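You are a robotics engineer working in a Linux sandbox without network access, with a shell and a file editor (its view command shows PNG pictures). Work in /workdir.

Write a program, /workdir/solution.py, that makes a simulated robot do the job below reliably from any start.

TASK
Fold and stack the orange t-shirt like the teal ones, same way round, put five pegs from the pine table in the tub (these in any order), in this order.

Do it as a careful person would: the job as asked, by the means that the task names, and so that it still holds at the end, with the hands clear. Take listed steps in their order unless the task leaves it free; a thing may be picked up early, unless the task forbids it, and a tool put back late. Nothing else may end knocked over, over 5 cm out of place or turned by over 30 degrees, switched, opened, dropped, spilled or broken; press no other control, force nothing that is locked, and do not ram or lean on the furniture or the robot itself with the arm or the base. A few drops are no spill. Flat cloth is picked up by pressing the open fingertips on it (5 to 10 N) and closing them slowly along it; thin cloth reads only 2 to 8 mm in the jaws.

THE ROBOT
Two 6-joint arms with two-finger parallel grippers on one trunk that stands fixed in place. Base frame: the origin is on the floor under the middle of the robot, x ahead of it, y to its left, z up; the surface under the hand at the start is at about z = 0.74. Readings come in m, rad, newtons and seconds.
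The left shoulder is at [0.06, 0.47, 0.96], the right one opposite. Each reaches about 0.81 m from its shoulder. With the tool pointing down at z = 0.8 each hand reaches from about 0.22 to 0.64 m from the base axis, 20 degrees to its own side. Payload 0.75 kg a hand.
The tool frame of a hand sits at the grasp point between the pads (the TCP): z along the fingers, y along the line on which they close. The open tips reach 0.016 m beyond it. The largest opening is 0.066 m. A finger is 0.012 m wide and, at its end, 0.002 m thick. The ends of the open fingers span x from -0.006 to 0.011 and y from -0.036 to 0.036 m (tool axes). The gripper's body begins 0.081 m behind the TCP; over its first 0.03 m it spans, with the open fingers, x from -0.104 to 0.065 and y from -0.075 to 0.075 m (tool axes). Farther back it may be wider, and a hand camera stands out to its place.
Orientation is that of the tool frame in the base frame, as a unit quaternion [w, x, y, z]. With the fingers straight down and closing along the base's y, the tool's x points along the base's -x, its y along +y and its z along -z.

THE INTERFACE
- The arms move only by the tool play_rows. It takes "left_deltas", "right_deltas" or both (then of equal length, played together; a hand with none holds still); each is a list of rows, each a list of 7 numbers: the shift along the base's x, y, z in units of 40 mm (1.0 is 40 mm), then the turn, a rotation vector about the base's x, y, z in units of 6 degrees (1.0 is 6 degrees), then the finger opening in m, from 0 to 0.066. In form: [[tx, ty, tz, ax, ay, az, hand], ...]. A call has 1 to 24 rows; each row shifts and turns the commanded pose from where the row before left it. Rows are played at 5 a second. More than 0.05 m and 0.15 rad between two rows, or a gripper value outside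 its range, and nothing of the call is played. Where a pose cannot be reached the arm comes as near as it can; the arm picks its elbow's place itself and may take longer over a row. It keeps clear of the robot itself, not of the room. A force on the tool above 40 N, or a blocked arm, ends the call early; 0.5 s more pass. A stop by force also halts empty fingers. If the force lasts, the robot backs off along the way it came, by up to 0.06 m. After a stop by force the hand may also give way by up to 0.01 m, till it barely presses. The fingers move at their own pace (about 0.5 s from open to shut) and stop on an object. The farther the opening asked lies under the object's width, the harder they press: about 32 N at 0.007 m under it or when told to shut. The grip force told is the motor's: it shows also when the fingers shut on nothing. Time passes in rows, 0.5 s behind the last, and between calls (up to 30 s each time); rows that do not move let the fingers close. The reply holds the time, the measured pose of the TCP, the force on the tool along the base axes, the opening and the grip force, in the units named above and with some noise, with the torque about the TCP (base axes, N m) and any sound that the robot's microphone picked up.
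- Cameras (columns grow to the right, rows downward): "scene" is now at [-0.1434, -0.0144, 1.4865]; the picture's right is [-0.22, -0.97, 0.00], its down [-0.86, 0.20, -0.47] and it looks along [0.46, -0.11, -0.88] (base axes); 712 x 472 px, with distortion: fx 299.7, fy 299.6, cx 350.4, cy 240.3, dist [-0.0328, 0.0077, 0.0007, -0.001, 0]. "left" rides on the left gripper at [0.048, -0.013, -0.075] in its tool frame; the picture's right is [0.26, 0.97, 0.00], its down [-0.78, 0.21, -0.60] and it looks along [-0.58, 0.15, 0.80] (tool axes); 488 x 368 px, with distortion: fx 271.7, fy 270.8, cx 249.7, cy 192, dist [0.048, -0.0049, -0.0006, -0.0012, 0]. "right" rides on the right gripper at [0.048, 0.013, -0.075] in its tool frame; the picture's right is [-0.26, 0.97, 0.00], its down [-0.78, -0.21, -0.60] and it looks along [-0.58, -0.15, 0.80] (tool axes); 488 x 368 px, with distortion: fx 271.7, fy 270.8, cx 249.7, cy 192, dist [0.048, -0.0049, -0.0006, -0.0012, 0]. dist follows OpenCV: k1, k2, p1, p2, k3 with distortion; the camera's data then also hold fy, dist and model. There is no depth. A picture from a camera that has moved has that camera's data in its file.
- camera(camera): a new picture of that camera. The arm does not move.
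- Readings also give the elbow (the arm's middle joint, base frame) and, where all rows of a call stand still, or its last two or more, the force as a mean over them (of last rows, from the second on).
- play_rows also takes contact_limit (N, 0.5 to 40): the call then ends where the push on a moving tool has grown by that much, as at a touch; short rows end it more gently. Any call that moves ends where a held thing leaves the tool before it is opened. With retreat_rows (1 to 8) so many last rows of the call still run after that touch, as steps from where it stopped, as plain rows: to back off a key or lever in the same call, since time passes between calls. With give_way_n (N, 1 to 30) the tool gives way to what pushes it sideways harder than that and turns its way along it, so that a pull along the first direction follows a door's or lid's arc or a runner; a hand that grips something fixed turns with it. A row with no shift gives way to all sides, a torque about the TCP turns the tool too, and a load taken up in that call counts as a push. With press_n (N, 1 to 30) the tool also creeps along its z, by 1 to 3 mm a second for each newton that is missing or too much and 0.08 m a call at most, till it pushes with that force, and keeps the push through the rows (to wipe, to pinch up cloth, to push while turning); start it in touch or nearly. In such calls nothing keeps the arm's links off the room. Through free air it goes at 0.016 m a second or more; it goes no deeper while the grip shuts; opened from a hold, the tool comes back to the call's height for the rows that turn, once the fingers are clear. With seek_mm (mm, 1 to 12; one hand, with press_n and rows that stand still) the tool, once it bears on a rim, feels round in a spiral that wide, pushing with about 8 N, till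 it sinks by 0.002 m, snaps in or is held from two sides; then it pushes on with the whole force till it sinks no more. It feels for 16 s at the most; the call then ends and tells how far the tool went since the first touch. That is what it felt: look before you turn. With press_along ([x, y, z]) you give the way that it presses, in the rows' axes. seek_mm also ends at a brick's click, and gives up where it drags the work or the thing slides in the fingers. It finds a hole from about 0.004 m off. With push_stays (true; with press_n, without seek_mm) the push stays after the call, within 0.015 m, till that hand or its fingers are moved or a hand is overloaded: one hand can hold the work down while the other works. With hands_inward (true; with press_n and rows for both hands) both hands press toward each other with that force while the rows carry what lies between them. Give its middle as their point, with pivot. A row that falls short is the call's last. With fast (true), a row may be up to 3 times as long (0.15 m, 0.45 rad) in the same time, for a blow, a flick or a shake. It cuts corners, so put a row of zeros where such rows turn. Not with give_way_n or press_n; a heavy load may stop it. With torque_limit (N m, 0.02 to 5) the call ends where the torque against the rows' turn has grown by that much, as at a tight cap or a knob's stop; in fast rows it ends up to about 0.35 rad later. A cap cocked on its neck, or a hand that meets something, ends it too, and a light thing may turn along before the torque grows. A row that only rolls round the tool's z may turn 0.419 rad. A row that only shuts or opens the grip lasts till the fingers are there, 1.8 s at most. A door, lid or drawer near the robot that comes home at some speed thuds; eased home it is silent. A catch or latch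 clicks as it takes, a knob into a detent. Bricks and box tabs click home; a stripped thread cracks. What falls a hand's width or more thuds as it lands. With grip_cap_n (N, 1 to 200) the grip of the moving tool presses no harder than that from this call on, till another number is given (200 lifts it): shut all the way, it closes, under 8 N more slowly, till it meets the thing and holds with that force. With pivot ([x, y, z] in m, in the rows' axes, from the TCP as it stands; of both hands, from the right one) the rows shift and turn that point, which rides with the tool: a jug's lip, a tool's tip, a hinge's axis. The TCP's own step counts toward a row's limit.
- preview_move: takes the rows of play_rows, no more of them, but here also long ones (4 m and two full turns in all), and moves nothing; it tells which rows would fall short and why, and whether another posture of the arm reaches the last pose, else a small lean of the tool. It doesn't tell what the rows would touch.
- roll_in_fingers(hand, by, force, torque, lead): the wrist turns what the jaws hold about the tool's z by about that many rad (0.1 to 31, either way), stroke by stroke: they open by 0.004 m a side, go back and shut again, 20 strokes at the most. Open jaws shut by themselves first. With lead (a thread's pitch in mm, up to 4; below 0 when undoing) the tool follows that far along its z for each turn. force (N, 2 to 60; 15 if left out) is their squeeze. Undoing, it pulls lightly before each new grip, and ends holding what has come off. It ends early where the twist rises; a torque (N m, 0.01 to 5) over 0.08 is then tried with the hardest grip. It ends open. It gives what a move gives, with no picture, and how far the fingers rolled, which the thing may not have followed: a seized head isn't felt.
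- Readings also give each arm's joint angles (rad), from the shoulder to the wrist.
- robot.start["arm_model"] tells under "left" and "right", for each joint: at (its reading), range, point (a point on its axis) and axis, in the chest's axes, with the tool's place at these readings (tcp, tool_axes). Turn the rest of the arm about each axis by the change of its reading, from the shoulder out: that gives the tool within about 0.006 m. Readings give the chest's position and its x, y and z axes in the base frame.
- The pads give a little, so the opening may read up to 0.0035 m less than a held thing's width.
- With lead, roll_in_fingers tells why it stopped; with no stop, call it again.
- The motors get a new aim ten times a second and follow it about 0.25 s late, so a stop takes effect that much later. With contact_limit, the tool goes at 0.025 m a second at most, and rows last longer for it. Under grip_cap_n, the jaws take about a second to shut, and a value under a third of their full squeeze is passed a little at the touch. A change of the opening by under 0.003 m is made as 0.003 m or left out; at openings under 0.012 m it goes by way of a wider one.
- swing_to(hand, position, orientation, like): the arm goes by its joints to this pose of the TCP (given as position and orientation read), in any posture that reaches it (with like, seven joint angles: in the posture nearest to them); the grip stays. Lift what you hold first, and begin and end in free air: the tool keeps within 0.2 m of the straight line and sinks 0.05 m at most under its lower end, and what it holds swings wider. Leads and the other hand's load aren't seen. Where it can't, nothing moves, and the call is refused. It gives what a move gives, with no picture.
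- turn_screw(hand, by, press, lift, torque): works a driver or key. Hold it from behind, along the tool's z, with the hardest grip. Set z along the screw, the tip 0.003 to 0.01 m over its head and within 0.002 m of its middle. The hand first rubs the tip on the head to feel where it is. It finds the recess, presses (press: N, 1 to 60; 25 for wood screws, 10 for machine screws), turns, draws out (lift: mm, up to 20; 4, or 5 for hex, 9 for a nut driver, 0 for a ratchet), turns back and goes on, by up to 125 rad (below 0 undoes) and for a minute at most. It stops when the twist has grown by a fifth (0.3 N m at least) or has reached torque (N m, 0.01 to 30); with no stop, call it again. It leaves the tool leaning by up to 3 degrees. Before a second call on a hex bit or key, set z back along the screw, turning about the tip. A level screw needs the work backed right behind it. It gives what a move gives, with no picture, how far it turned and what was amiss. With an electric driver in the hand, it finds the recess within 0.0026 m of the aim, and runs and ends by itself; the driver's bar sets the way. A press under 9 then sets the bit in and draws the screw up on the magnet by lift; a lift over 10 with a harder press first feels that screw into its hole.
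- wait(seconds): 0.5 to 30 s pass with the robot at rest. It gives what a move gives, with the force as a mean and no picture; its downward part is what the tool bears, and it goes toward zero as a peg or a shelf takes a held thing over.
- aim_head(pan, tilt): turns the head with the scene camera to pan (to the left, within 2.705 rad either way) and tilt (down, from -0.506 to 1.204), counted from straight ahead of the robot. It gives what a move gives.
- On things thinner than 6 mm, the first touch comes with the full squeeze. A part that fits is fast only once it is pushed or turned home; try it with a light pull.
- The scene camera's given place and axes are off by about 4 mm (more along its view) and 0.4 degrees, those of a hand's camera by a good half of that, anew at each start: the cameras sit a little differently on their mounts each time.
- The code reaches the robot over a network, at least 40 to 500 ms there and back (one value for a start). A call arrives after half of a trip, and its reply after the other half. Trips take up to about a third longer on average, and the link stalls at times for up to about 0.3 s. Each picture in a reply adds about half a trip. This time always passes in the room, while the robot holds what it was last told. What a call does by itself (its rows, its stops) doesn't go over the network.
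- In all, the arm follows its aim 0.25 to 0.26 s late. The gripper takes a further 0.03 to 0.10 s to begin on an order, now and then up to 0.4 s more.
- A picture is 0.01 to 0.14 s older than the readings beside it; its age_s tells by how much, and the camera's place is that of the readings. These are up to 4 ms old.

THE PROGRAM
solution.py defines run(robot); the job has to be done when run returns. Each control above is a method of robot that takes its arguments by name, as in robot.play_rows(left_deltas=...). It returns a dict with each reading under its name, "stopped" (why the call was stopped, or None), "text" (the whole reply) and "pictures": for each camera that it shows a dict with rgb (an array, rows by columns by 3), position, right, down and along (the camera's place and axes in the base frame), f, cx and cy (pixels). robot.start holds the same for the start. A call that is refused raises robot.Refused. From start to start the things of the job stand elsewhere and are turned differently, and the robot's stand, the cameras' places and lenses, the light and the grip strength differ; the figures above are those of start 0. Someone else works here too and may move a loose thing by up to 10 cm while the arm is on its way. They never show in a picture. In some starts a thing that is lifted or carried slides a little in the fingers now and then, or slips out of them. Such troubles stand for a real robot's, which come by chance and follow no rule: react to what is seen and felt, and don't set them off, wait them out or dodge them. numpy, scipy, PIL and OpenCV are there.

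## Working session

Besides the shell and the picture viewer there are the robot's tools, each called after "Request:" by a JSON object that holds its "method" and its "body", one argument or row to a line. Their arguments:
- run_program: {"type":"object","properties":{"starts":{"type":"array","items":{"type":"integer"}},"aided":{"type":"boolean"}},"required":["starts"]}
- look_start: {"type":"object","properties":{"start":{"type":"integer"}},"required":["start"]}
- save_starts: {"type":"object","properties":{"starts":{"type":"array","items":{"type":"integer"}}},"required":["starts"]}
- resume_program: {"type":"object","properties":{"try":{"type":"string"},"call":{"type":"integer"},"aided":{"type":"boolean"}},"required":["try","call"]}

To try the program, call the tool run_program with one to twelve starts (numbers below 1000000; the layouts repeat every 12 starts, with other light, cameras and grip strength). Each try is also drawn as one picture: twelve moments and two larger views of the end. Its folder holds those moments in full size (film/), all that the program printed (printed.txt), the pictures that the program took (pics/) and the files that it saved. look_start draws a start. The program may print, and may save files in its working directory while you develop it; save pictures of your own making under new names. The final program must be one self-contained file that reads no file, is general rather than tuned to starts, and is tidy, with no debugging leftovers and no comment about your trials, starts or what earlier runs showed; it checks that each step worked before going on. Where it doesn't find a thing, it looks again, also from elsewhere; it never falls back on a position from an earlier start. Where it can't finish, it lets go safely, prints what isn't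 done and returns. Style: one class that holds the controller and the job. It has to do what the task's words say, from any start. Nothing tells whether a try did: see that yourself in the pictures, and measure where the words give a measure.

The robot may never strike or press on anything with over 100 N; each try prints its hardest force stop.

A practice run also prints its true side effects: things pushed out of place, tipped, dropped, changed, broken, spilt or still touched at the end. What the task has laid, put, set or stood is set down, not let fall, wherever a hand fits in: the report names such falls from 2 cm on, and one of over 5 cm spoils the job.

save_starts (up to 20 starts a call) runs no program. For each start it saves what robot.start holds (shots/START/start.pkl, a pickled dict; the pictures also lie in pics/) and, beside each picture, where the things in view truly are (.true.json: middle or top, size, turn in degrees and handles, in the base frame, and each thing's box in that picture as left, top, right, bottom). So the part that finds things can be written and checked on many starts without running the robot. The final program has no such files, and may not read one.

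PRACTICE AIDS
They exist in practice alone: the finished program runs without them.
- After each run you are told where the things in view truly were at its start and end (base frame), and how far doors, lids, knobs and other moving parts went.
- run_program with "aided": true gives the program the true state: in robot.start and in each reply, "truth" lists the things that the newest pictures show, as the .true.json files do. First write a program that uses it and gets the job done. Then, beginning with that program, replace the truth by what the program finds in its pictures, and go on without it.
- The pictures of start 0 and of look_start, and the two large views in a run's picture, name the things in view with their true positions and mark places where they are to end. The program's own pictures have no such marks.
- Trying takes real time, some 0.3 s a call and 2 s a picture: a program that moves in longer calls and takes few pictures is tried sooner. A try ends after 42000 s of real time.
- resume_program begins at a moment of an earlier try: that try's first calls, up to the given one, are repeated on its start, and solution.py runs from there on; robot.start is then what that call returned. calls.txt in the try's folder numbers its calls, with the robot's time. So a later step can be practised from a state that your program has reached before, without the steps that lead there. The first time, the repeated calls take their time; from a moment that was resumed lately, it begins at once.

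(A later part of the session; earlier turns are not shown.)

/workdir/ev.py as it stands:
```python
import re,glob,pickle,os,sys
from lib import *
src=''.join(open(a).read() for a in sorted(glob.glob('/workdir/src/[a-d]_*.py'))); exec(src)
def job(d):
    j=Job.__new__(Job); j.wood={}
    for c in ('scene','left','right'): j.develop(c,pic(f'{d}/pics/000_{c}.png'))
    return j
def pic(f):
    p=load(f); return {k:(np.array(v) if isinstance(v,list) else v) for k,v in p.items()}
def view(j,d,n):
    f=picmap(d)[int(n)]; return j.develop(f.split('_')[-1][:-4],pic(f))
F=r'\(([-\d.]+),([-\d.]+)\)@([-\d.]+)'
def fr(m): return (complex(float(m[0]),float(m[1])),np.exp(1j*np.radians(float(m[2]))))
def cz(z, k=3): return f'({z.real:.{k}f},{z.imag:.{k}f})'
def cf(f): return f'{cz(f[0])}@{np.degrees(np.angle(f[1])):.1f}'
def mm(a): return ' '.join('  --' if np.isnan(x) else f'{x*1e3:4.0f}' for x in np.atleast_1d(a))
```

View /tmp/a.png

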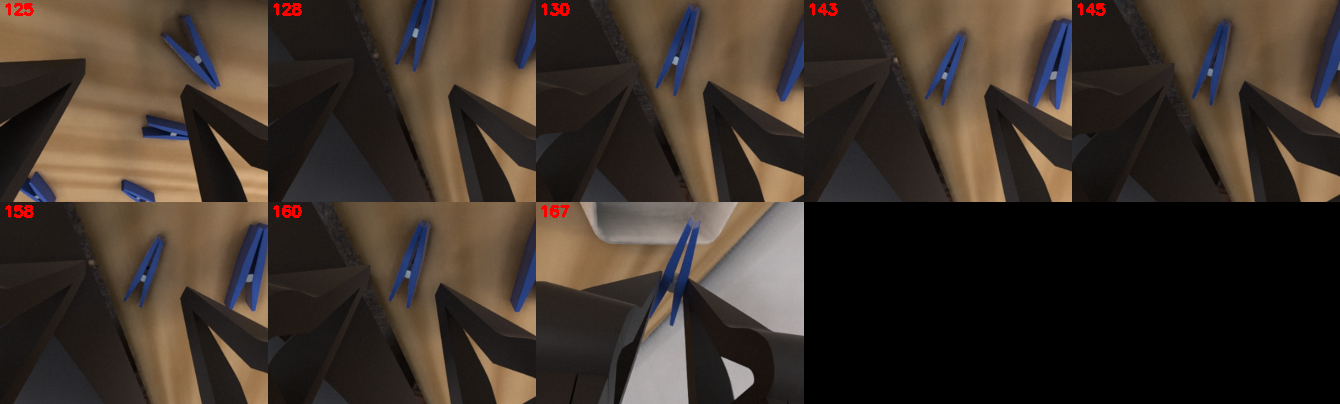

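```bash
cd /workdir && cmp solution.py dev/v26/solution.py && echo same && wc -l solution.py && ls && python3 fq.py 048
```

```text
same
1169 solution.py
carry.py
colstat.py
dev
dry.py
ed.py
ends.py
ev.py
flip.py
fq.py
grips.py
hem.py
laid.py
land.py
lay.py
lg.py
lib.py
mk.py
mkfinal.py
mont.py
neck.py
pats.py
pics
post.sh
pv.py
q.py
rep.py
rs.sh
runs
seq.py
shots
side.py
sn.py
snaps.py
solution.py
src
st.py
start0
t1.py
t10.py
t2.py
t3.py
t4.py
t5.py
t6.py
t7.py
t8.py
t9.py
tub.py
500004  219  199   84   -6 |   -5    1   11   -4 |    5    8    4   16 |  -11    3 2 
500005  230  203   87    4 |    4   -0   -3   16 |    1   10    8    7 |   11   -1 2 
500006  230  189   85    8 |    1    7    6   -4 |    4   10   12    3 |   17    3 3 
500007  227  186   88    2 |   -4    4   -5    2 |    4    8    9    5 |   13   13 3 
500008  235  186   89    0 |    1    5   -8    5 |    3    5    4   12 |   11   15 2 
500009  225  200   85    2 |   -4    2    4    7 |    5   10    5   13 |   -3    3 2 
500010  226  191   89   -1 |   -4    2    5   -3 |    3    7    1    7 |   -5    9 4 
500011  223  182   88   -4 |   -3   -1    2   -9 |    5    8    4    8 |  -11    1 2 
500012  222  206   86   -2 |    0   -5   13    3 |    4    8    5    9 |   -9    1 2 
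500013  226  198   88    1 |   -1   -1    5    4 |    3    9    6    8 |    3    5 2 
500014  235  188   87    2 |   -1    7    9   -9 |    1    8   10    4 |   13    9 3 
500015  226  188   88    0 |   -8    5    1   -2 |    3    5    8    6 |    1   23 2 
        226  190   88    1 |   -2    2    5   -0 |    3    8    6    7 |    2    4
          5    7    2    4 |    3    3    6    7 |    1    2    3    4 |   10    7
          L    W fill  rot | over: near far r l  | stick near far r l  | collar v,u looks
```

```bash
cd /workdir && sed -n 1,420p solution.py
```

```text
"""Fold the orange t-shirt, stack it on the teal pile, then put five pegs in the tub.

Points and directions on the table are complex numbers (x + iy in the base frame) and heights
count from the table top. A frame is (origin, direction); on the shirt the real axis runs from the
hem to the collar. A hand's pose is (fingertip position, rotation, opening).
"""
import re

import cv2
import numpy as np
from scipy.spatial.transform import Rotation

TABLE = 0.74
HANDS = ('left', 'right')
SIDE = {'left': 1, 'right': -1}
SHOULDER = {'left': 0.06 + 0.47j, 'right': 0.06 - 0.47j}
SHOULDER_Z, UPPER_ARM, FOREARM, WRIST_TO_TIP, TCP_TO_TIP = 0.96, 0.3059, 0.2999, 0.2157, 0.016
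# The widest opening (m), and the angle at which a finger thickens behind its tip (rad).
OPEN, FINGER_WEDGE = 0.066, 0.37
# How far friction keeps the wrist, the elbow, the shoulder and the waist behind their commands (rad).
PLAY = np.array([0.01, 0.017, 0.017, 0.007])
# Where to look from: the head's pan and tilt, and places for the hands' cameras.
GAZES = ((-0.2, 0.92), (-0.55, 1.0), (0.25, 0.9))
LOOKOUTS = {'left': (0.3 + 0.15j, 0.3 + 0.4j, 0.6 + 0.3j), 'right': (0.42 - 0.2j, 0.42 - 0.55j)}
DOWN = Rotation.from_matrix(np.diag([-1.0, 1.0, -1.0]))

# The left half of the flat shirt's outline, from the middle of the hem to the middle of the neck.
HEM, ARMPIT, CUFF_LOW, CUFF_HIGH = 0.1665j, 0.268 + 0.1665j, 0.253 + 0.203j, 0.347 + 0.257j
SEAM, NECK_SIDE, NECK = 0.41 + 0.142j, 0.452 + 0.055j, 0.435 + 0j
FLAT = np.array([0, HEM, ARMPIT, CUFF_LOW, CUFF_HIGH, SEAM, NECK_SIDE, NECK])
# The folded shirt: half its width, its length, its far corner, and the height of the pile.
HALF_WIDTH, LENGTH, CORNER, PILE_TOP = 0.0945, 0.229, 0.433, 0.042
CREASE, MIDDLE = NECK_SIDE.real - LENGTH, NECK_SIDE.real - LENGTH / 2
# The left half of the outline with that side folded in, and with the hem folded up too.
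STRIP = np.array([0, 1j * HALF_WIDTH, CORNER + 1j * HALF_WIDTH, NECK_SIDE, NECK])
PACKET = STRIP + [CREASE, CREASE, 0, 0, 0]
# How far ahead of the robot the lifted hem is held, and the collar then lies.
HEM_X, COLLAR_X = 0.2, 0.49
# The towed shirt has turned over after so many centimetres, and it pivots so far (m) behind the hand.
FLIPPED, TRAIL = 35, 0.124
PEG_LENGTH, PEG_HEIGHT = 0.072, 0.016
TUB_SIDE, TUB_HEIGHT = 0.11, 0.045
TUB = TUB_SIDE / 2 * np.array([-1 + 1j, 1 + 1j, 1 - 1j, -1 - 1j, -1 + 1j])


def unit(z):
    return z / np.abs(z)


def dot(a, b):
    return (a * np.conj(b)).real


def mirror(z, side):
    """A point given as on the left, taken to that side."""
    return np.real(z) + 1j * side * np.imag(z)


def place(frame, z):
    """From the frame to the table."""
    return frame[0] + frame[1] * z


def local(frame, z):
    """From the table to the frame."""
    return (z - frame[0]) / frame[1]


def xyz(z, height):
    return np.stack(np.broadcast_arrays(np.real(z), np.imag(z), TABLE + np.asarray(height)), -1)


def flat(point):
    return point[..., 0] + 1j * point[..., 1]


def tool(facing, lean=0j):
    """Fingers down and closing across `facing`, then tilted by |lean| rad to point along `lean`."""
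    return (Rotation.from_rotvec([np.imag(lean), -np.real(lean), 0])
            * Rotation.from_euler('z', np.angle(facing)) * DOWN)


def posture(rotation):
    """The facing and the lean from which `tool` makes this rotation."""
    fingers = rotation.apply([0, 0, 1])
    lean = flat(fingers) / np.sinc(np.arccos(min(1, -fingers[2])) / np.pi)
    return -flat((DOWN * tool(1, lean).inv() * rotation).apply([1, 0, 0])), lean


def joints(hand, tip, rotation):
    """Angles, places and axes of the wrist, the elbow, the shoulder and the waist for a pose."""
    shoulder, fingers = xyz(SHOULDER[hand], SHOULDER_Z - TABLE), rotation.apply([0, 0, 1])
    wrist = tip - WRIST_TO_TIP * fingers
    span, out = np.linalg.norm(wrist - shoulder), unit(flat(wrist - shoulder))
    bend = np.arccos(min(1, (UPPER_ARM ** 2 + span ** 2 - FOREARM ** 2) / (2 * UPPER_ARM * span)))
    pitch = np.arccos((wrist - shoulder)[2] / span) - bend
    elbow = shoulder + UPPER_ARM * np.array([out.real * np.sin(pitch), out.imag * np.sin(pitch), np.cos(pitch)])
    hinge, level = np.cross(wrist - elbow, fingers), [-out.imag, out.real, 0]
    angles = [np.arctan2(np.linalg.norm(hinge), (wrist - elbow) @ fingers), 2 * bend, pitch, np.angle(out)]
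    axes = [hinge / (np.linalg.norm(hinge) + 1e-3), level, level, [0, 0, 1]]
    return np.array(angles), [wrist, elbow, shoulder, shoulder], np.array(axes)


def between(hand, a, b, f):
    """The pose at a share of the way between two others; the wrist never turns through its stop."""
    yaws, leans = [], []
    for tip, rotation, _ in (a, b):
        (facing, lean), outward = posture(rotation), flat(tip) - SHOULDER[hand]
        yaws.append(np.angle(outward) + np.angle(facing / outward))
        leans.append(lean)
    return a[0] + f * (b[0] - a[0]), tool(np.exp(1j * np.dot(yaws, [1 - f, f])), np.dot(leans, [1 - f, f])), b[2]


def withdrawn(pose, rise):
    """The pose drawn back along the fingers till it is so much higher."""
    fingers = pose[1].apply([0, 0, 1])
    return pose[0] + rise * fingers / fingers[2], pose[1], pose[2]


def border(corners, step=0.012):
    """Points along a line of corners, with the normals to its left."""
    points, normals = [], []
    for a, b in zip(corners[:-1], corners[1:]):
        n = max(1, int(abs(b - a) / step))
        points += [a + (b - a) * (k + 0.5) / n for k in range(n)]
        normals += [1j * unit(b - a)] * n
    return np.array(points), np.array(normals)


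def both_sides(left, right=None):
    """The whole outline from its left half and its right half (given as on the left)."""
    return np.r_[left, np.conj(left if right is None else right)[-2::-1]]


def half(corners, side):
    """A piece of the left outline, or the same piece of the right one."""
    return mirror(np.array(corners), side)[::side]


def packet_slack(points, normals):
    """A folded shirt may be wider and longer than it should."""
    return [np.abs(normals.imag) > 0.99, np.abs(normals.imag) < 0.99]


class Job:
    """The controller of arms and cameras, and the steps of the job."""

    def __init__(self, robot):
        self.robot = robot
        self.state = robot.start
        self.command = {hand: (*self.measured(hand), OPEN) for hand in HANDS}
        self.sent = dict(self.command)
        self.lead = {hand: np.zeros(4) for hand in HANDS}
        self.wood, self.gaze, self.adrift = {}, None, set()
        for camera, picture in robot.start['pictures'].items():
            self.develop(camera, picture)

    # ------------------------------------------------------------------ arms

    def measured(self, hand):
        w, x, y, z = self.state[hand + '_orientation']
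        rotation = Rotation.from_quat([x, y, z, w])
        return self.state[hand + '_position'] + rotation.apply([0, 0, TCP_TO_TIP]), rotation

    def lag(self, hand):
        """How far the soft arm has stayed behind its command."""
        return self.command[hand][0] - self.measured(hand)[0]

    def opening(self, hand):
        return self.state[hand + '_opening']

    def shifted(self, hand, by=0j, up=0.0, opening=None):
        tip, rotation, now = self.command[hand]
        return tip + [np.real(by), np.imag(by), up], rotation, now if opening is None else opening

    @staticmethod
    def reaches(hand, tip, rotation):
        wrist, elbow, shoulder, _ = joints(hand, tip, rotation)[0]
        return wrist < 2.12 and elbow > 0.62 and shoulder < 1.38

    def lean_for(self, hand, point, heights, lean=0j, along=None):
        """`lean`, with as much added outward (or along a given line) as the arm needs to get there."""
        outward = unit(point - SHOULDER[hand])
        way = outward if along is None else along * np.sign(dot(along, outward))
        for _ in range(90):
            rotation = tool(1, lean)
            if all(self.reaches(hand, xyz(point, h), rotation) for h in heights):
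                break
            lean = lean + 0.02 * way
            lean *= min(1, 0.85 / max(abs(lean), 1e-6))
        return lean

    def aim(self, hand, point, height, facing, opening, lean=0j):
        """A pose that the arm can reach, with the fingertips at that place."""
        lean = self.lean_for(hand, point, (height, height - 0.012), lean)
        return xyz(point, height), tool(facing, lean), opening

    def steps(self, paths, step):
        """Cuts the hands' ways through their poses into rows that they take together.

        A row holds for each hand the pose wanted, the pose to send and the joints' lead: each joint
        is sent ahead, the way it moves, by as much as its friction will hold it back.
        """
        def advance(hand, state, pose):
            angles, pivots, axes = joints(hand, *pose[:2])
            lead = np.clip(state[2] + 3 * (angles - joints(hand, *state[0][:2])[0]), -PLAY, PLAY)
            tip, rotation, opening = pose
            for pivot, turn in zip(pivots, Rotation.from_rotvec(axes * lead[:, None])):
                tip, rotation = pivot + turn.apply(tip - pivot), turn * rotation
            return pose, (tip, rotation, opening), lead

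        def short_enough(a, b):
            return (np.linalg.norm(b[0][0] - a[0][0]) <= step + 1e-6 and np.linalg.norm(b[1][0] - a[1][0]) < 0.047
                    and (b[1][1] * a[1][1].inv()).magnitude() < 0.148)

        rows = [{hand: (self.command[hand], self.sent[hand], self.lead[hand]) for hand in paths}]
        for poses in zip(*paths.values()):
            first, done, stride = rows[-1], 0.0, 1.0
            while done < 1:
                f = min(1.0, done + stride)
                row = {hand: advance(hand, rows[-1][hand], between(hand, first[hand][0], pose, f))
                       for hand, pose in zip(paths, poses)}
                if stride < 1e-3 or all(short_enough(rows[-1][hand], row[hand]) for hand in paths):
                    rows.append(row)
                    done, stride = f, stride * 1.4
                else:
                    stride *= 0.8
        return rows[1:]

    def deltas(self, paths):
        """The arguments of play_rows for these poses."""
        arguments = {}
        for hand, path in paths.items():
            poses = [self.sent[hand], *path]
            tcp = [tip - rotation.apply([0, 0, TCP_TO_TIP]) for tip, rotation, _ in poses]
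            arguments[hand + '_deltas'] = [
                np.r_[(tcp[k + 1] - tcp[k]) / 0.04, (pose[1] * poses[k][1].inv()).as_rotvec() / np.radians(6),
                      pose[2]].tolist() for k, pose in enumerate(path)]
        return arguments

    def move(self, paths, step=0.04, **options):
        """Takes the hands through their poses together. False if they didn't get to the end."""
        rows, misses = self.steps(paths, step), 0
        while rows and misses < 4:
            batch = {hand: [row[hand][1] for row in rows[:24]] for hand in paths}
            self.state = self.robot.play_rows(**self.deltas(batch), **options)
            short = re.findall(r'(left|right) hand out of reach\D*(\d+)(?:.*?short by ([\d.]+) m)?', self.state['text'])
            played = min(24, len(rows), *(int(row) for _, row, _ in short))
            for hand in paths:
                self.command[hand], self.sent[hand], self.lead[hand] = rows[played - 1][hand]
                if self.state['stopped']:
                    tip, rotation = self.measured(hand)
                    self.start_anew(hand, tip + [0, 0, 0.008], rotation)
            if self.state['stopped']:
                return False
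            for hand, _, gap in short:
                tip, rotation, _ = self.sent[hand]
                back = self.measured(hand)[0] - tip
                self.start_anew(hand, tip + back * min(1, float(gap or 1) / np.linalg.norm(back)), rotation)
            rows, misses = rows[played:], misses + bool(short)
            if short:
                rows = self.steps({hand: [row[hand][0] for row in rows] for hand in paths}, step)
        return not rows

    def start_anew(self, hand, tip, rotation):
        """Takes this for the arm's command after a move that was cut short; `park` makes it exact again."""
        self.command[hand] = self.sent[hand] = (tip, rotation, self.command[hand][2])
        self.lead[hand] = np.zeros(4)
        self.adrift.add(hand)

    def go(self, hand, *poses, step=0.04, **options):
        return self.move({hand: poses}, step, **options)

    def lifted(self, hand, height):
        """The hand's pose raised to this height, drawn in a little if the arm is stretched."""
        tip, rotation, opening = self.command[hand]
        point = flat(tip)
        while not self.reaches(hand, xyz(point, height), rotation) and abs(point - SHOULDER[hand]) > 0.3:
            point -= 0.005 * unit(point - SHOULDER[hand])
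        return xyz(point, max(height, tip[2] - TABLE)), rotation, opening

    def park(self, *hands):
        """Takes the hands out of the scene camera's way."""
        rests = {hand: self.aim(hand, 0.26 + 0.48j * SIDE[hand], 0.28, 1, OPEN) for hand in hands}
        for step in (0.045, 0.02, 0.01, 0.01):
            away = [hand for hand in hands if not np.allclose(rests[hand][0], self.command[hand][0])]
            if self.move({hand: [self.lifted(hand, 0.14), rests[hand]] for hand in away}, step):
                break
        else:
            raise RuntimeError('an arm is blocked')
        for hand in self.adrift & set(hands):
            tip, rotation, _ = rests[hand]
            self.state = self.robot.swing_to(hand=hand, position=(tip - rotation.apply([0, 0, TCP_TO_TIP])).tolist(),
                                             orientation=np.roll(rotation.as_quat(), 1).tolist(),
                                             like=list(self.state[hand + '_joint angles']))
            self.start_anew(hand, *(self.measured(hand) if self.state['stopped'] else (tip, rotation)))
            self.adrift.remove(hand)

    def watch(self, hand, point, height, distance, facing=1):
        """A hand camera's picture of a place, from as nearly above as the arm can get."""
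        side = SIDE[hand]
        for tilt in np.arange(0, 1.2, 0.04):
            rotation = tool(facing, facing * (-0.47 - 0.11j * side) + tilt * unit(point - SHOULDER[hand]))
            camera = xyz(point, height) - distance * rotation.apply([-0.45, 0.11 * side, 0.886])
            tip = camera - rotation.apply([0.048, -0.013 * side, -0.091])
            if self.reaches(hand, tip, rotation):
                break
        self.go(hand, self.lifted(hand, 0.14), (tip, rotation, OPEN), step=0.045)
        return self.photo(hand)

    @staticmethod
    def stiffness(hand, point):
        """How hard the arm presses down there for each metre that its command lies deeper."""
        return 1400 * (0.47 / np.clip(abs(point - SHOULDER[hand]), 0.24, 0.6)) ** 1.5

    def press(self, targets, force):
        """Sets the fingertips down from just above: targets gives each hand's point and height."""
        paths = {}
        for hand, (point, height) in targets.items():
            tip = xyz(point, height + 0.002 - force / self.stiffness(hand, point))
            paths[hand] = [(tip + self.lag(hand) * [0.35, 0.35, 1], *self.command[hand][1:])]
        self.move(paths, 0.012)
        for _ in range(4):
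            missing = {hand: force + 5 - self.state[hand + '_contact_force'][2] for hand in targets}
            deeper = {hand: min(need / self.stiffness(hand, targets[hand][0]), 0.006)
                      for hand, need in missing.items() if need > 3}
            if not deeper:
                break
            self.move({hand: [self.shifted(hand, up=-depth)] for hand, depth in deeper.items()})

    # ------------------------------------------------------------------ cameras

    def develop(self, camera, picture):
        """Adds 'tone': redness, blueness and brightness of each pixel against the bare table."""
        rgb = cv2.GaussianBlur(picture['rgb'].astype(np.float32), (0, 0), 0.6 if camera == 'scene' else 1.0) + 4
        red, blue, light = np.log(rgb[..., 0] / rgb[..., 1]), np.log(rgb[..., 2] / rgb[..., 1]), rgb.mean(-1)
        wood = (blue < -0.14) & (red > -0.05) & (red < 0.32) & (light > 0.4 * np.percentile(light, 90))
        if wood.mean() > 0.05:
            self.wood[camera] = [np.median(channel[wood]) for channel in (red, blue, light)]
        red0, blue0, light0 = self.wood.get(camera, (0.14, -0.29, np.percentile(light, 80)))
        tone = np.dstack([red - red0, blue - blue0, light / light0])
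        return dict(picture, camera=camera, tone=tone.astype(np.float32))

    def photo(self, camera):
        return self.develop(camera, self.robot.camera(camera=camera)['pictures'][camera])

    @staticmethod
    def sample(view, points, height):
        """The tones that the picture shows at a 2-D array of table points; black where it has none."""
        ray = xyz(points, height) - view['position']
        depth = np.maximum(ray @ view['along'], 1e-3)
        x, y = ray @ view['right'] / depth, ray @ view['down'] / depth
        k1, k2, p1, p2, k3 = view['dist']
        r = np.minimum(x * x + y * y, 3)
        gain = 1 + r * (k1 + r * (k2 + r * k3))
        column = view['f'] * (x * gain + 2 * p1 * x * y + p2 * (r + 2 * x * x)) + view['cx']
        row = view['fy'] * (y * gain + p1 * (r + 2 * y * y) + 2 * p2 * x * y) + view['cy']
        tone = cv2.remap(view['tone'], column.astype(np.float32), row.astype(np.float32), cv2.INTER_LINEAR,
                         borderValue=(-0.15, 0.3, 0))
        return tone[..., 0], tone[..., 1], tone[..., 2]

    def colour(self, view, name, points, height):
        """How much each point has of that colour (1 is all of it), and whether anything hides it."""
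        red, blue, light = self.sample(view, points, height)
        amount = {'orange': red / 0.4,
                  'teal': np.minimum(-red / 0.66, (0.95 - blue) / 0.4),
                  'blue': np.minimum(blue - 0.25, -2.5 * red) / 0.6,
                  'white': np.minimum(np.minimum(blue / 0.27, (0.6 - blue) / 0.27), light / 1.1)}[name]
        hidden = (light < 0.12) | (light < 0.6) & (blue > 0.16) & (red > -0.35)
        return amount, hidden | (name == 'white') & (blue > 0.6)

    def edges(self, view, name, points, normals, height, reach):
        """How far along each normal the colour ends; NaN where no clear edge is seen."""
        pitch, clear = (0.001, 7) if view['camera'] == 'scene' else (0.0005, 8)
        t = np.arange(-reach - clear * pitch, reach + clear * pitch, pitch)
        amount, hidden = self.colour(view, name, points[:, None] + t * normals[:, None], np.reshape(height, (-1, 1)))
        found = np.full(len(points), np.nan)
        for i, (a, unseen) in enumerate(zip(amount, hidden)):
            drops = np.nonzero((a[clear:-clear - 1] >= 0.5) & (a[clear + 1:-clear] < 0.5))[0] + clear
            for k in sorted(drops, key=lambda j: abs(t[j])):
                if (a[k - clear:k - 3] > 0.6).all() and (a[k + 4:k + clear + 1] < 0.45).all() and not unseen[k + clear]:
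                    found[i] = t[k] + pitch * (a[k] - 0.5) / (a[k] - a[k + 1])
                    break
        return found

    @staticmethod
    def skyline(view, points, normals, low, high):
        """The height at which the camera sees an edge: its foot if it faces the camera, else its top."""
        toward = dot(normals, flat(np.array(view['position'])) - points) / (view['position'][2] - TABLE)
        return np.interp(toward, [-0.15, 0.15], [high, low])

    @staticmethod
    def solve(design, gaps, damping):
        """Damped least squares that gives little weight to outliers."""
        weights = np.ones(len(gaps))
        for _ in range(8):
            x = np.linalg.solve((design.T * weights) @ design + np.diag(damping), (design.T * weights) @ gaps)
            weights = 1 / (1 + ((design @ x - gaps) / 0.003) ** 2)
        return x

    def fit(self, view, name, frame, corners, heights, slack=lambda points, normals: []):
        """Fits an outline to the picture. `slack` gives ways in which it may swell along its normals.

        Returns the frame, how far it swelled in each way, and the share of the outline that matched.
        """
        points, normals = border(corners)
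        swell = np.reshape(slack(points, normals), (-1, len(points))).T.astype(float)
        sizes, match = np.zeros(swell.shape[1]), 0.0
        for reach in (0.045, 0.03, 0.02, 0.012, 0.012):
            p, n = place(frame, points + normals * (swell @ sizes)), frame[1] * normals
            gaps = self.edges(view, name, p, n, self.skyline(view, p, n, *heights), reach)
            seen, centre = ~np.isnan(gaps), p.mean()
            if seen.sum() < 8:
                return frame, sizes, 0.0
            design = np.c_[n.real, n.imag, dot(1j * (p - centre), n), swell][seen]
            x = self.solve(design, gaps[seen], [0.05, 0.05, 5e-4] + [0.05] * len(sizes))
            turn = np.exp(1j * x[2])
            frame = (centre + x[0] + 1j * x[1] + (frame[0] - centre) * turn, frame[1] * turn)
            sizes, match = sizes + x[3:], (np.abs(design @ x - gaps[seen]) < 0.007).sum() / len(points)
        return frame, sizes, match
```

```bash
cd /workdir && sed -n 420,800p solution.py
```

```text
        return frame, sizes, match

    def offset(self, view, name, points, normals, heights, reach=0.03):
        """How far these points of an edge lie from where they are expected, and the normals of those seen."""
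        offset = 0j
        if not len(points):
            return offset, normals
        for span in (reach, reach / 2, 0.01):
            gaps = self.edges(view, name, points + offset, normals, self.skyline(view, points, normals, *heights), span)
            seen = ~np.isnan(gaps)
            offset += complex(*self.solve(np.c_[normals.real, normals.imag][seen], gaps[seen], [0.2, 0.2]))
        return offset, normals[seen]

    def peek(self, hand, name, corners, heights):
        """How far a piece of outline near the fingers lies from where it is expected, or None."""
        offset, seen = self.offset(self.photo(hand), name, *border(corners, 0.005), heights)
        return offset if len(seen) >= 5 else None

    @staticmethod
    def grid(centre, half_x, half_y, pitch):
        """Table points as an image: rows run along x, columns along y."""
        return centre + np.arange(-half_x, half_x, pitch)[:, None] + 1j * np.arange(-half_y, half_y, pitch)

    def mask(self, view, name, points, height):
        """1 where the points have that colour, -1 where they have another, 0 where they are hidden."""
        amount, hidden = self.colour(view, name, points, height)
        return np.where(hidden, 0, np.where(amount > 0.5, 1, -1)).astype(np.float32)

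    @staticmethod
    def search(mask, points, corners, turns, rim=0):
        """The frame that lays an outline best on the mask, and how well (1 at best).

        Colour within `rim` pixels around the outline counts against it.
        """
        pitch = (points[1, 0] - points[0, 0]).real
        centre = complex(corners.real.max() + corners.real.min(), 0) / 2
        size = int(np.abs(corners - centre).max() / pitch) + rim + 2
        inside, outside = np.pad(mask, size), np.pad(np.maximum(mask, 0), size)
        best = (-np.inf, None)
        for direction in np.exp(1j * np.asarray(turns)):
            shape = (corners - centre) * direction / pitch + size * (1 + 1j)
            template = np.zeros((2 * size + 1,) * 2, np.float32)
            cv2.fillPoly(template, [np.round(np.c_[shape.imag, shape.real] * 16).astype(np.int32)], 1, shift=4)
            scores = cv2.matchTemplate(inside, template, cv2.TM_CCORR)
            if rim:
                ring = cv2.dilate(template, np.ones((2 * rim + 1,) * 2)) - template
                scores -= cv2.matchTemplate(outside, ring, cv2.TM_CCORR)
            _, score, _, (column, row) = cv2.minMaxLoc(scores / template.sum())
            if score > best[0]:
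                best = (score, (points[row, column] - centre * direction, direction))
        return best[1], best[0]

    def survey(self, gaze=GAZES[0]):
        """A picture of the table with both hands out of the way."""
        self.park(*HANDS)
        if gaze != self.gaze:
            self.state, self.gaze = self.robot.aim_head(pan=gaze[0], tilt=gaze[1]), gaze
        return self.photo('scene')

    def locate(self, what, hand, finder, *details):
        """Looks from one place after another till the finder sees its thing. Gives the picture too."""
        for place_to_look in GAZES + LOOKOUTS[hand]:
            view = self.survey(place_to_look) if place_to_look in GAZES else self.watch(hand, place_to_look, 0, 0.45)
            found = finder(view, *details)
            if found:
                return view, found
        raise RuntimeError(f'{what} could not be found')

    # ------------------------------------------------------------------ cloth handling

    def pinch(self, grips, force):
        """Presses open fingers on the cloth and shuts them. Returns where each hand found its place.

        A grip holds: point, height, facing, lean, width, anchor (the way to the finger that stays put,
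        or 0) and outline with its heights (a piece of the cloth's edge to aim by). Without that edge
        in view, or with no cloth in the jaws, the hands come away again and the result is None.
        """
        def above(grip, rise, offset=0j):
            return xyz(grip['point'] + offset, grip['height'] + rise), tool(grip['facing'], grip['lean']), grip['width']

        low = {hand: grip['heights'][1] - grip['height'] + 0.024 for hand, grip in grips.items()}
        if not self.move({hand: [self.aim(hand, g['point'], 0.15, g['facing'], g['width'], g['lean']),
                                 above(g, low[hand] + 0.04), above(g, low[hand])] for hand, g in grips.items()}):
            return None
        offsets = {hand: self.peek(hand, 'orange', g['outline'], g['heights']) for hand, g in grips.items()}
        if None in offsets.values():
            return None
        if max(map(abs, offsets.values())) > 0.004:
            self.move({hand: [above(g, low[hand] + 0.012, offsets[hand]), above(g, low[hand] - 0.004, offsets[hand])]
                       for hand, g in grips.items()})
        self.press({hand: (g['point'] + offsets[hand], g['height']) for hand, g in grips.items()}, force)
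        paths = {}
        for hand, grip in grips.items():
            tip, rotation, width = self.command[hand]
            across = rotation.apply([0, width / 2, 0])
            across = np.r_[across[:2] * np.sign(dot(flat(across), grip['anchor'])), -abs(across[2])]
            paths[hand] = [(tip + f * across, rotation, width * (1 - f) * (width * (1 - f) > 0.0124))
                           for f in (0.16, 0.32, 0.48, 0.64, 0.8, 0.92, 1, 1)]
        self.move(paths)
        for _ in range(2):
            self.move({hand: [self.shifted(hand, opening=width) for width in (self.opening(hand) + 0.0032, 0, 0)]
                       for hand in grips if self.state[hand + '_gripper_force'] < 16})
        self.move({hand: [self.shifted(hand, up=0.004 - self.lag(hand)[2])] * 2 for hand in grips})
        if self.holds_cloth(*grips):
            return offsets
        self.let_go(*grips)
        return None

    def holds_cloth(self, *hands):
        return min(map(self.opening, hands)) > 0.0008

    def let_go(self, *hands, opening=0.03):
        """Opens the fingers and draws them back along their length."""
        self.move({hand: [self.shifted(hand, opening=opening)] for hand in hands})
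        paths = {}
        for hand in hands:
            tip, rotation, _ = self.command[hand]
            paths[hand] = [(tip - rotation.apply([0, 0, 0.06]), rotation, opening)]
        self.move(paths, 0.025)

    def slide(self, hand, start, goal, facing, width, height, force):
        """Drags something over the table with the fingertips."""
        lean = self.lean_for(hand, max(start, goal, key=lambda z: abs(z - SHOULDER[hand])), (height - 0.02, 0.06))
        self.go(hand, self.aim(hand, start, height + 0.115, facing, width, lean),
                *[(xyz(start, height + rise), tool(facing, lean), width) for rise in (0.07, 0.035)])
        self.press({hand: (start, height)}, force)
        self.go(hand, self.shifted(hand, goal - flat(self.command[hand][0])), step=0.015)
        self.go(hand, self.lifted(hand, height + 0.068))

    # ------------------------------------------------------------------ finding the shirts

    def find(self, view, name, corners, heights, slack, near=None):
        """The frame and the swelling of an outline, sought on the whole table or near a frame; or None."""
        if near is None:
            turns, points = np.arange(-48, 49, 6), self.grid(0.52 - 0.15j, 0.36, 0.7, 0.006)
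        else:
            middle = place(near, (corners.real.min() + corners.real.max()) / 2)
            turns, points = np.degrees(np.angle(near[1])) + np.arange(-28, 29, 4), self.grid(middle, 0.3, 0.3, 0.006)
        frame, cover = self.search(self.mask(view, name, points, np.mean(heights)), points, corners, np.radians(turns))
        frame, sizes, match = self.fit(view, name, frame, corners, heights, slack)
        return (frame, sizes) if cover > 0.4 and match > 0.25 else None

    def find_shirt(self, view, folded):
        """The shirt, of which the sides in `folded` are folded in."""
        def slack(points, normals):
            fold = np.any([normals.imag * side > 0.99 for side in (0, *folded)], axis=0)
            return [fold, fold * (1 - points.real / CORNER), (normals.real < -0.99) & (len(folded) == 2)]

        halves = [STRIP if side in folded else FLAT for side in (1, -1)]
        return self.find(view, 'orange', both_sides(*halves), (0.003, 0.008 if folded else 0.004), slack)

    def find_packet(self, view, near):
        return self.find(view, 'orange', both_sides(PACKET), (0.008, 0.02), packet_slack, near)

    def find_dropped(self, view, hitch, base):
        """The folded shirt that slipped from the hand at `hitch`, by its crease: the collar may be tucked under."""
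        points = self.grid(hitch, 0.3, 0.3, 0.004)
        cloth = points[self.mask(view, 'orange', points, base + 0.02) > 0]
        if len(cloth) < 600:
            return None
        middle = complex(np.median(cloth.real), np.median(cloth.imag))
        heading = unit(hitch - middle)
        ahead = dot(cloth[np.abs(cloth - middle) < 0.16] - middle, heading)
        return (middle + heading * (np.percentile(ahead, 98) + CREASE), -heading), np.zeros(2)

    def find_pile(self, view, near=None):
        return self.find(view, 'teal', both_sides(PACKET), (0.008, 0.034), packet_slack, near)

    def see_shirt(self, folded):
        view, (frame, sizes) = self.locate('the orange shirt', 'right', self.find_shirt, folded)
        return view, frame, sizes

    # ------------------------------------------------------------------ folding the sides

    def bring_shirt(self, folded, best_place):
        """Slides the shirt by its two ends till it lies where `best_place` wants it, and tells how it lies."""
        for attempt in range(4):
            view, frame, sizes = self.see_shirt(folded)
            goal = best_place(frame)
            ends = ((0.1, 0.38, 0.002), (0.36, 0.08, 0.008))[::-1 if local(frame, goal[0]).real > 0.005 else 1]
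            if attempt == 3 or all(abs(place(goal, at) - place(frame, at)) < 0.016 for at, _, _ in ends):
                return view, frame, sizes
            for at, pivot, height in ends:
                start, target = place(frame, at), place(goal, at)
                if abs(target - start) > 0.01:
                    self.slide('right', start, target, frame[1] * 1j, 0.02, height, 7)
                    direction = unit((target - place(frame, pivot)) / (at - pivot))
                    frame = (target - direction * at, direction)

    def edge_grip(self, frame, side, edge, inward, outline):
        """A grip just inside an edge of one side; the edge is given as if on the left."""
        inward, width = frame[1] * mirror(inward, side), 0.036
        point, facing = place(frame, mirror(edge, side)) + inward * width / 2, inward * 1j * side
        return dict(point=point, height=0.002, facing=facing, width=width, anchor=inward,
                    lean=self.lean_for('right', point, (-0.015, 0.06), along=facing),
                    outline=place(frame, half(outline, side)), heights=(0.003, 0.003))

    def cuff_grip(self, frame, side):
        outline = [0.2 + HEM, ARMPIT, CUFF_LOW, CUFF_HIGH]
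        return self.edge_grip(frame, side, (CUFF_LOW + CUFF_HIGH) / 2, 0.5 - 0.866j, outline)

    def stray_grip(self, view, frame, side):
        """A grip on cloth that still lies well outside the fold of that side, or None."""
        points = self.grid(0.23 + 1j * (HALF_WIDTH + 0.1), 0.23, 0.1, 0.004)
        outside = 0.004 * (self.mask(view, 'orange', place(frame, mirror(points, side)), 0.01) > 0).sum(axis=1)
        k = 6 + np.argmax(np.convolve(outside, np.ones(13), 'valid'))
        edge = points[k - 6:k + 7:3, 0] + 1j * outside[k - 6:k + 7:3]
        return self.edge_grip(frame, side, edge[2], -1j, edge) if outside[k - 3:k + 4].mean() > 0.032 else None

    def lay_over(self, frame, side, grip, force):
        """Pinches an edge and lays it across that side's fold. False if it got no hold.

        It is laid a little toward the collar: so the shirt tapers, and its hem will fit under its shoulders.
        """
        offsets = self.pinch({'right': grip}, force)
        if offsets is None:
            return False
        start, over = flat(self.command['right'][0]), -1j * side * frame[1]
        if not self.go('right', (xyz(start, 0.018), self.command['right'][1], 0)) or not self.holds_cloth('right'):
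            self.let_go('right')
            return False
        fold, top, bow, end = (0.095, 0.06, 0.014, 0.028) if side > 0 else (0.09, 0.055, 0.011, 0.027)
        held = local(frame, grip['point'] + grip['anchor'] * grip['width'] / 2)
        goal = place(frame, np.conj(held) + 2j * side * fold + 0.025) + offsets['right']
        top *= min(1, 0.4 + abs(goal - start) / 0.3)
        turn, lean, path = frame[1] ** 2 / grip['facing'] ** 2, -0.61 * over, []
        for f in (0.05, 0.12, 0.2, 0.3, 0.42, 0.55, 0.7, 0.85, 1):
            point = start + (goal - start) * f - frame[1] * bow * np.sin(np.pi * f)
            height = np.interp(f, [0, 0.12, 0.3, 0.55, 1], [0.018, 0.8 * top, top, top, end])
            path.append(self.aim('right', point, height, grip['facing'] * turn ** f, 0,
                                 grip['lean'] * (1 - f) + lean * f))
        if not self.go('right', *path, step=0.047):
            self.let_go('right')
            return True

        def leaving(on, rise, opening):
            return self.aim('right', goal + over * (0.04 * np.exp(0.3j * side) + on), height + rise,
                            grip['facing'] * turn, opening, lean)

        self.go('right', self.shifted('right', up=0.5 * np.clip(self.lag('right')[2], -0.012, 0.012), opening=0.012))
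        height = self.command['right'][0][2] - TABLE
        self.go('right', leaving(0, 0.002, 0.012), step=0.02)
        self.go('right', leaving(0.008, 0.012, 0.03), leaving(0.016, 0.024, 0.05), leaving(0.02, 0.07, 0.05),
                step=0.025)
        return True

    def fold_side(self, side, folded):
        """Folds one more side in, and then whatever is left lying outside its fold."""
        def cuff_in_reach(frame):
            for _ in range(40):
                if abs(self.cuff_grip(frame, side)['point'] - SHOULDER['right']) > 0.685:
                    frame = (frame[0] - (0.005 if frame[0].real > 0.255 else 0.005j), frame[1])
            return frame

        _, frame, _ = self.bring_shirt(folded, cuff_in_reach)
        grip = self.cuff_grip(frame, side)
        for attempt in range(4):
            if self.lay_over(frame, side, grip, 9 + attempt):
                folded = folded | {side}
            view, frame, _ = self.see_shirt(folded)
            grip = self.stray_grip(view, frame, side) if side in folded else self.cuff_grip(frame, side)
            if grip is None:
                return
        raise RuntimeError('a side of the shirt would not stay folded in')

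    # ------------------------------------------------------------------ folding the hem up

    @staticmethod
    def hem_place(frame):
        """The nearest frame at which the left hand reaches both the hem and the place where it is laid."""
        direction = np.exp(1j * np.clip(np.angle(frame[1]), 0, 0.16))
        origin = place(frame, 0.36) - 0.36 * direction
        origin += direction * max(0, 0.243 - place((origin, direction), 0.09j).real)
        for _ in range(60):
            taken = origin + direction * (0.03 + 0.07j)
            laid = origin + direction * ((COLLAR_X - origin.real) / direction.real - 0.045 + 0.07j)
            if abs(taken - SHOULDER['left']) < 0.645 and abs(laid - SHOULDER['left']) < 0.675:
                break
            origin += 0.005j
        return origin, direction

    def hem_corner(self, view, frame, sizes, side):
        """That corner of the hem, as if on the left: the fitted outline's, unless no cloth is near it."""
        wide, taper, longer = sizes
        corner = -np.clip(longer, -0.02, 0.01) + 1j * (HALF_WIDTH + wide + taper)
        points = self.grid(0.05 + 0.07j, 0.1, 0.08, 0.003)
        cloth = points[self.mask(view, 'orange', place(frame, mirror(points, side)), 0.005) > 0]
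        nearest = min(cloth, key=lambda point: abs(point - corner), default=corner)
        return nearest if abs(nearest - corner) > 0.02 else corner

    def hem_grip(self, frame, corner, hand, inset):
        """A grip on that hand's corner of the hem, with the fingers pointing inward so that both hands have room."""
        side, width = SIDE[hand], 0.05
        inward = -1j * side * frame[1]
        point = place(frame, mirror(corner + inset, side))
        lean = self.lean_for(hand, point, (-0.01, 0.07), 0.44 * inward, along=inward)
        return dict(point=point, height=0.002 + width / 2 * np.sin(abs(lean)), facing=frame[1], width=width, anchor=0j,
                    lean=lean, outline=place(frame, half([corner.real + 0.02j, corner, corner + 0.07], side)),
                    heights=(0.005, 0.01))

    def take_hem(self, view, frame, sizes, attempt):
        """Lifts the hem by its corners. Gives where on the shirt each hand holds it, or None."""
        inset = 0.012 - 0.01j + 0.005 * attempt * (1 - 1j)
        grips = {hand: self.hem_grip(frame, self.hem_corner(view, frame, sizes, SIDE[hand]), hand, inset)
                 for hand in HANDS}
        offsets = self.pinch(grips, 9 + attempt)
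        if offsets is None:
            return None
        lifted = self.move({hand: [self.shifted(hand, 0.01 * frame[1], 0.03)] for hand in HANDS}, 0.02)
        if lifted and self.holds_cloth(*HANDS):
            return {hand: 1j * local(frame, grips[hand]['point']).imag + offsets[hand] / frame[1] for hand in HANDS}
        self.let_go(*HANDS)
        return None

    def lay_hem(self, view, frame, sizes, held, reach):
        """Draws the shirt nearer by the hem and lays that on its upper half.

        Gives the shirt's new frame, or None if the hem slipped and the shirt is not folded.
        """
        def pose(hand, along, height, inward):
            tip, rotation, _ = self.aim(hand, place(frame, along + held[hand]), height, frame[1], 0,
                                        -1j * SIDE[hand] * frame[1] * inward)
            return tip + np.clip(self.lag(hand), -0.02, 0.02), rotation, 0

        def carry(*stops):
            for rest in (stops, stops[-1:]):
                if not any(map(self.holds_cloth, HANDS)):
                    break
                if self.move({hand: [pose(hand, *stop) for stop in rest] for hand in HANDS}, 0.03):
                    break

        upper_end = both_sides(STRIP[1:] + [0.33 + 1j * sizes[0], 1j * sizes[0], 0, 0])
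        shoulders, normals = border(place(frame, upper_end), 0.005)
        shoulders += normals * self.edges(view, 'orange', shoulders, normals, 0.006, 0.025)
        known = ~np.isnan(shoulders)
        back = (HEM_X - frame[0].real) / frame[1].real
        drawn = frame[1] * min(0, back + COLLAR_X - HEM_X - NECK.real)
        carry((max(back, 0.01), 0.13, 0.55))
        if not self.holds_cloth(*HANDS):
            carry((0.01, 0.02, 0.44))
            self.let_go(*HANDS)
            return None
        carry((back, 0.228, 0.84))
        drift, seen = self.offset(self.photo('scene'), 'orange', shoulders[known] + drawn, normals[known],
                                  (0.006, 0.006), 0.04)
        frame = (frame[0] + drawn + drift * (len(seen) >= 5), frame[1])
        carry((0.215, 0.175, 0.5), (0.295, 0.12, 0.42), (0.35, 0.065, 0.38))
        kept = self.holds_cloth(*HANDS)
        carry((reach, 0.03, 0.38))
        self.let_go(*HANDS, opening=0.025)
        return frame if kept or self.shows_crease(frame) else None

    def shows_crease(self, frame):
        """Whether the shirt near this frame ends about where a folded one does."""
        view = self.survey()
        found = self.find_packet(view, frame)
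        crease = border(place(found[0] if found else frame, CREASE + np.array([-0.08j, 0.08j])))
        return np.mean(np.isfinite(self.edges(view, 'orange', *crease, 0.008, 0.035))) > 0.5

    def fold_hem(self):
        """Folds the shirt in half with both hands and gives its frame."""
        for attempt in range(4):
            view, frame, sizes = self.bring_shirt({1, -1}, self.hem_place)
            held = self.take_hem(view, frame, sizes, attempt)
            frame = held and self.lay_hem(view, frame, sizes, held, 0.35 - 0.005 * attempt)
            if frame:
                return frame
        raise RuntimeError('the hem could not be folded up')

    # ------------------------------------------------------------------ stacking

    @staticmethod
    def route(start, heading, pile, end):
        """The crease's way, straight on and then round to the right onto the pile from behind.

        The shirt follows the hand like a trailer. Gives the hand's place and the shirt's heading
        for each centimetre.
        """
        radius = 0.08
        first = start + heading * (0.01 * FLIPPED - TRAIL - 1j * radius)
        for straight in np.arange(0.22, 0.055, -0.01):
```

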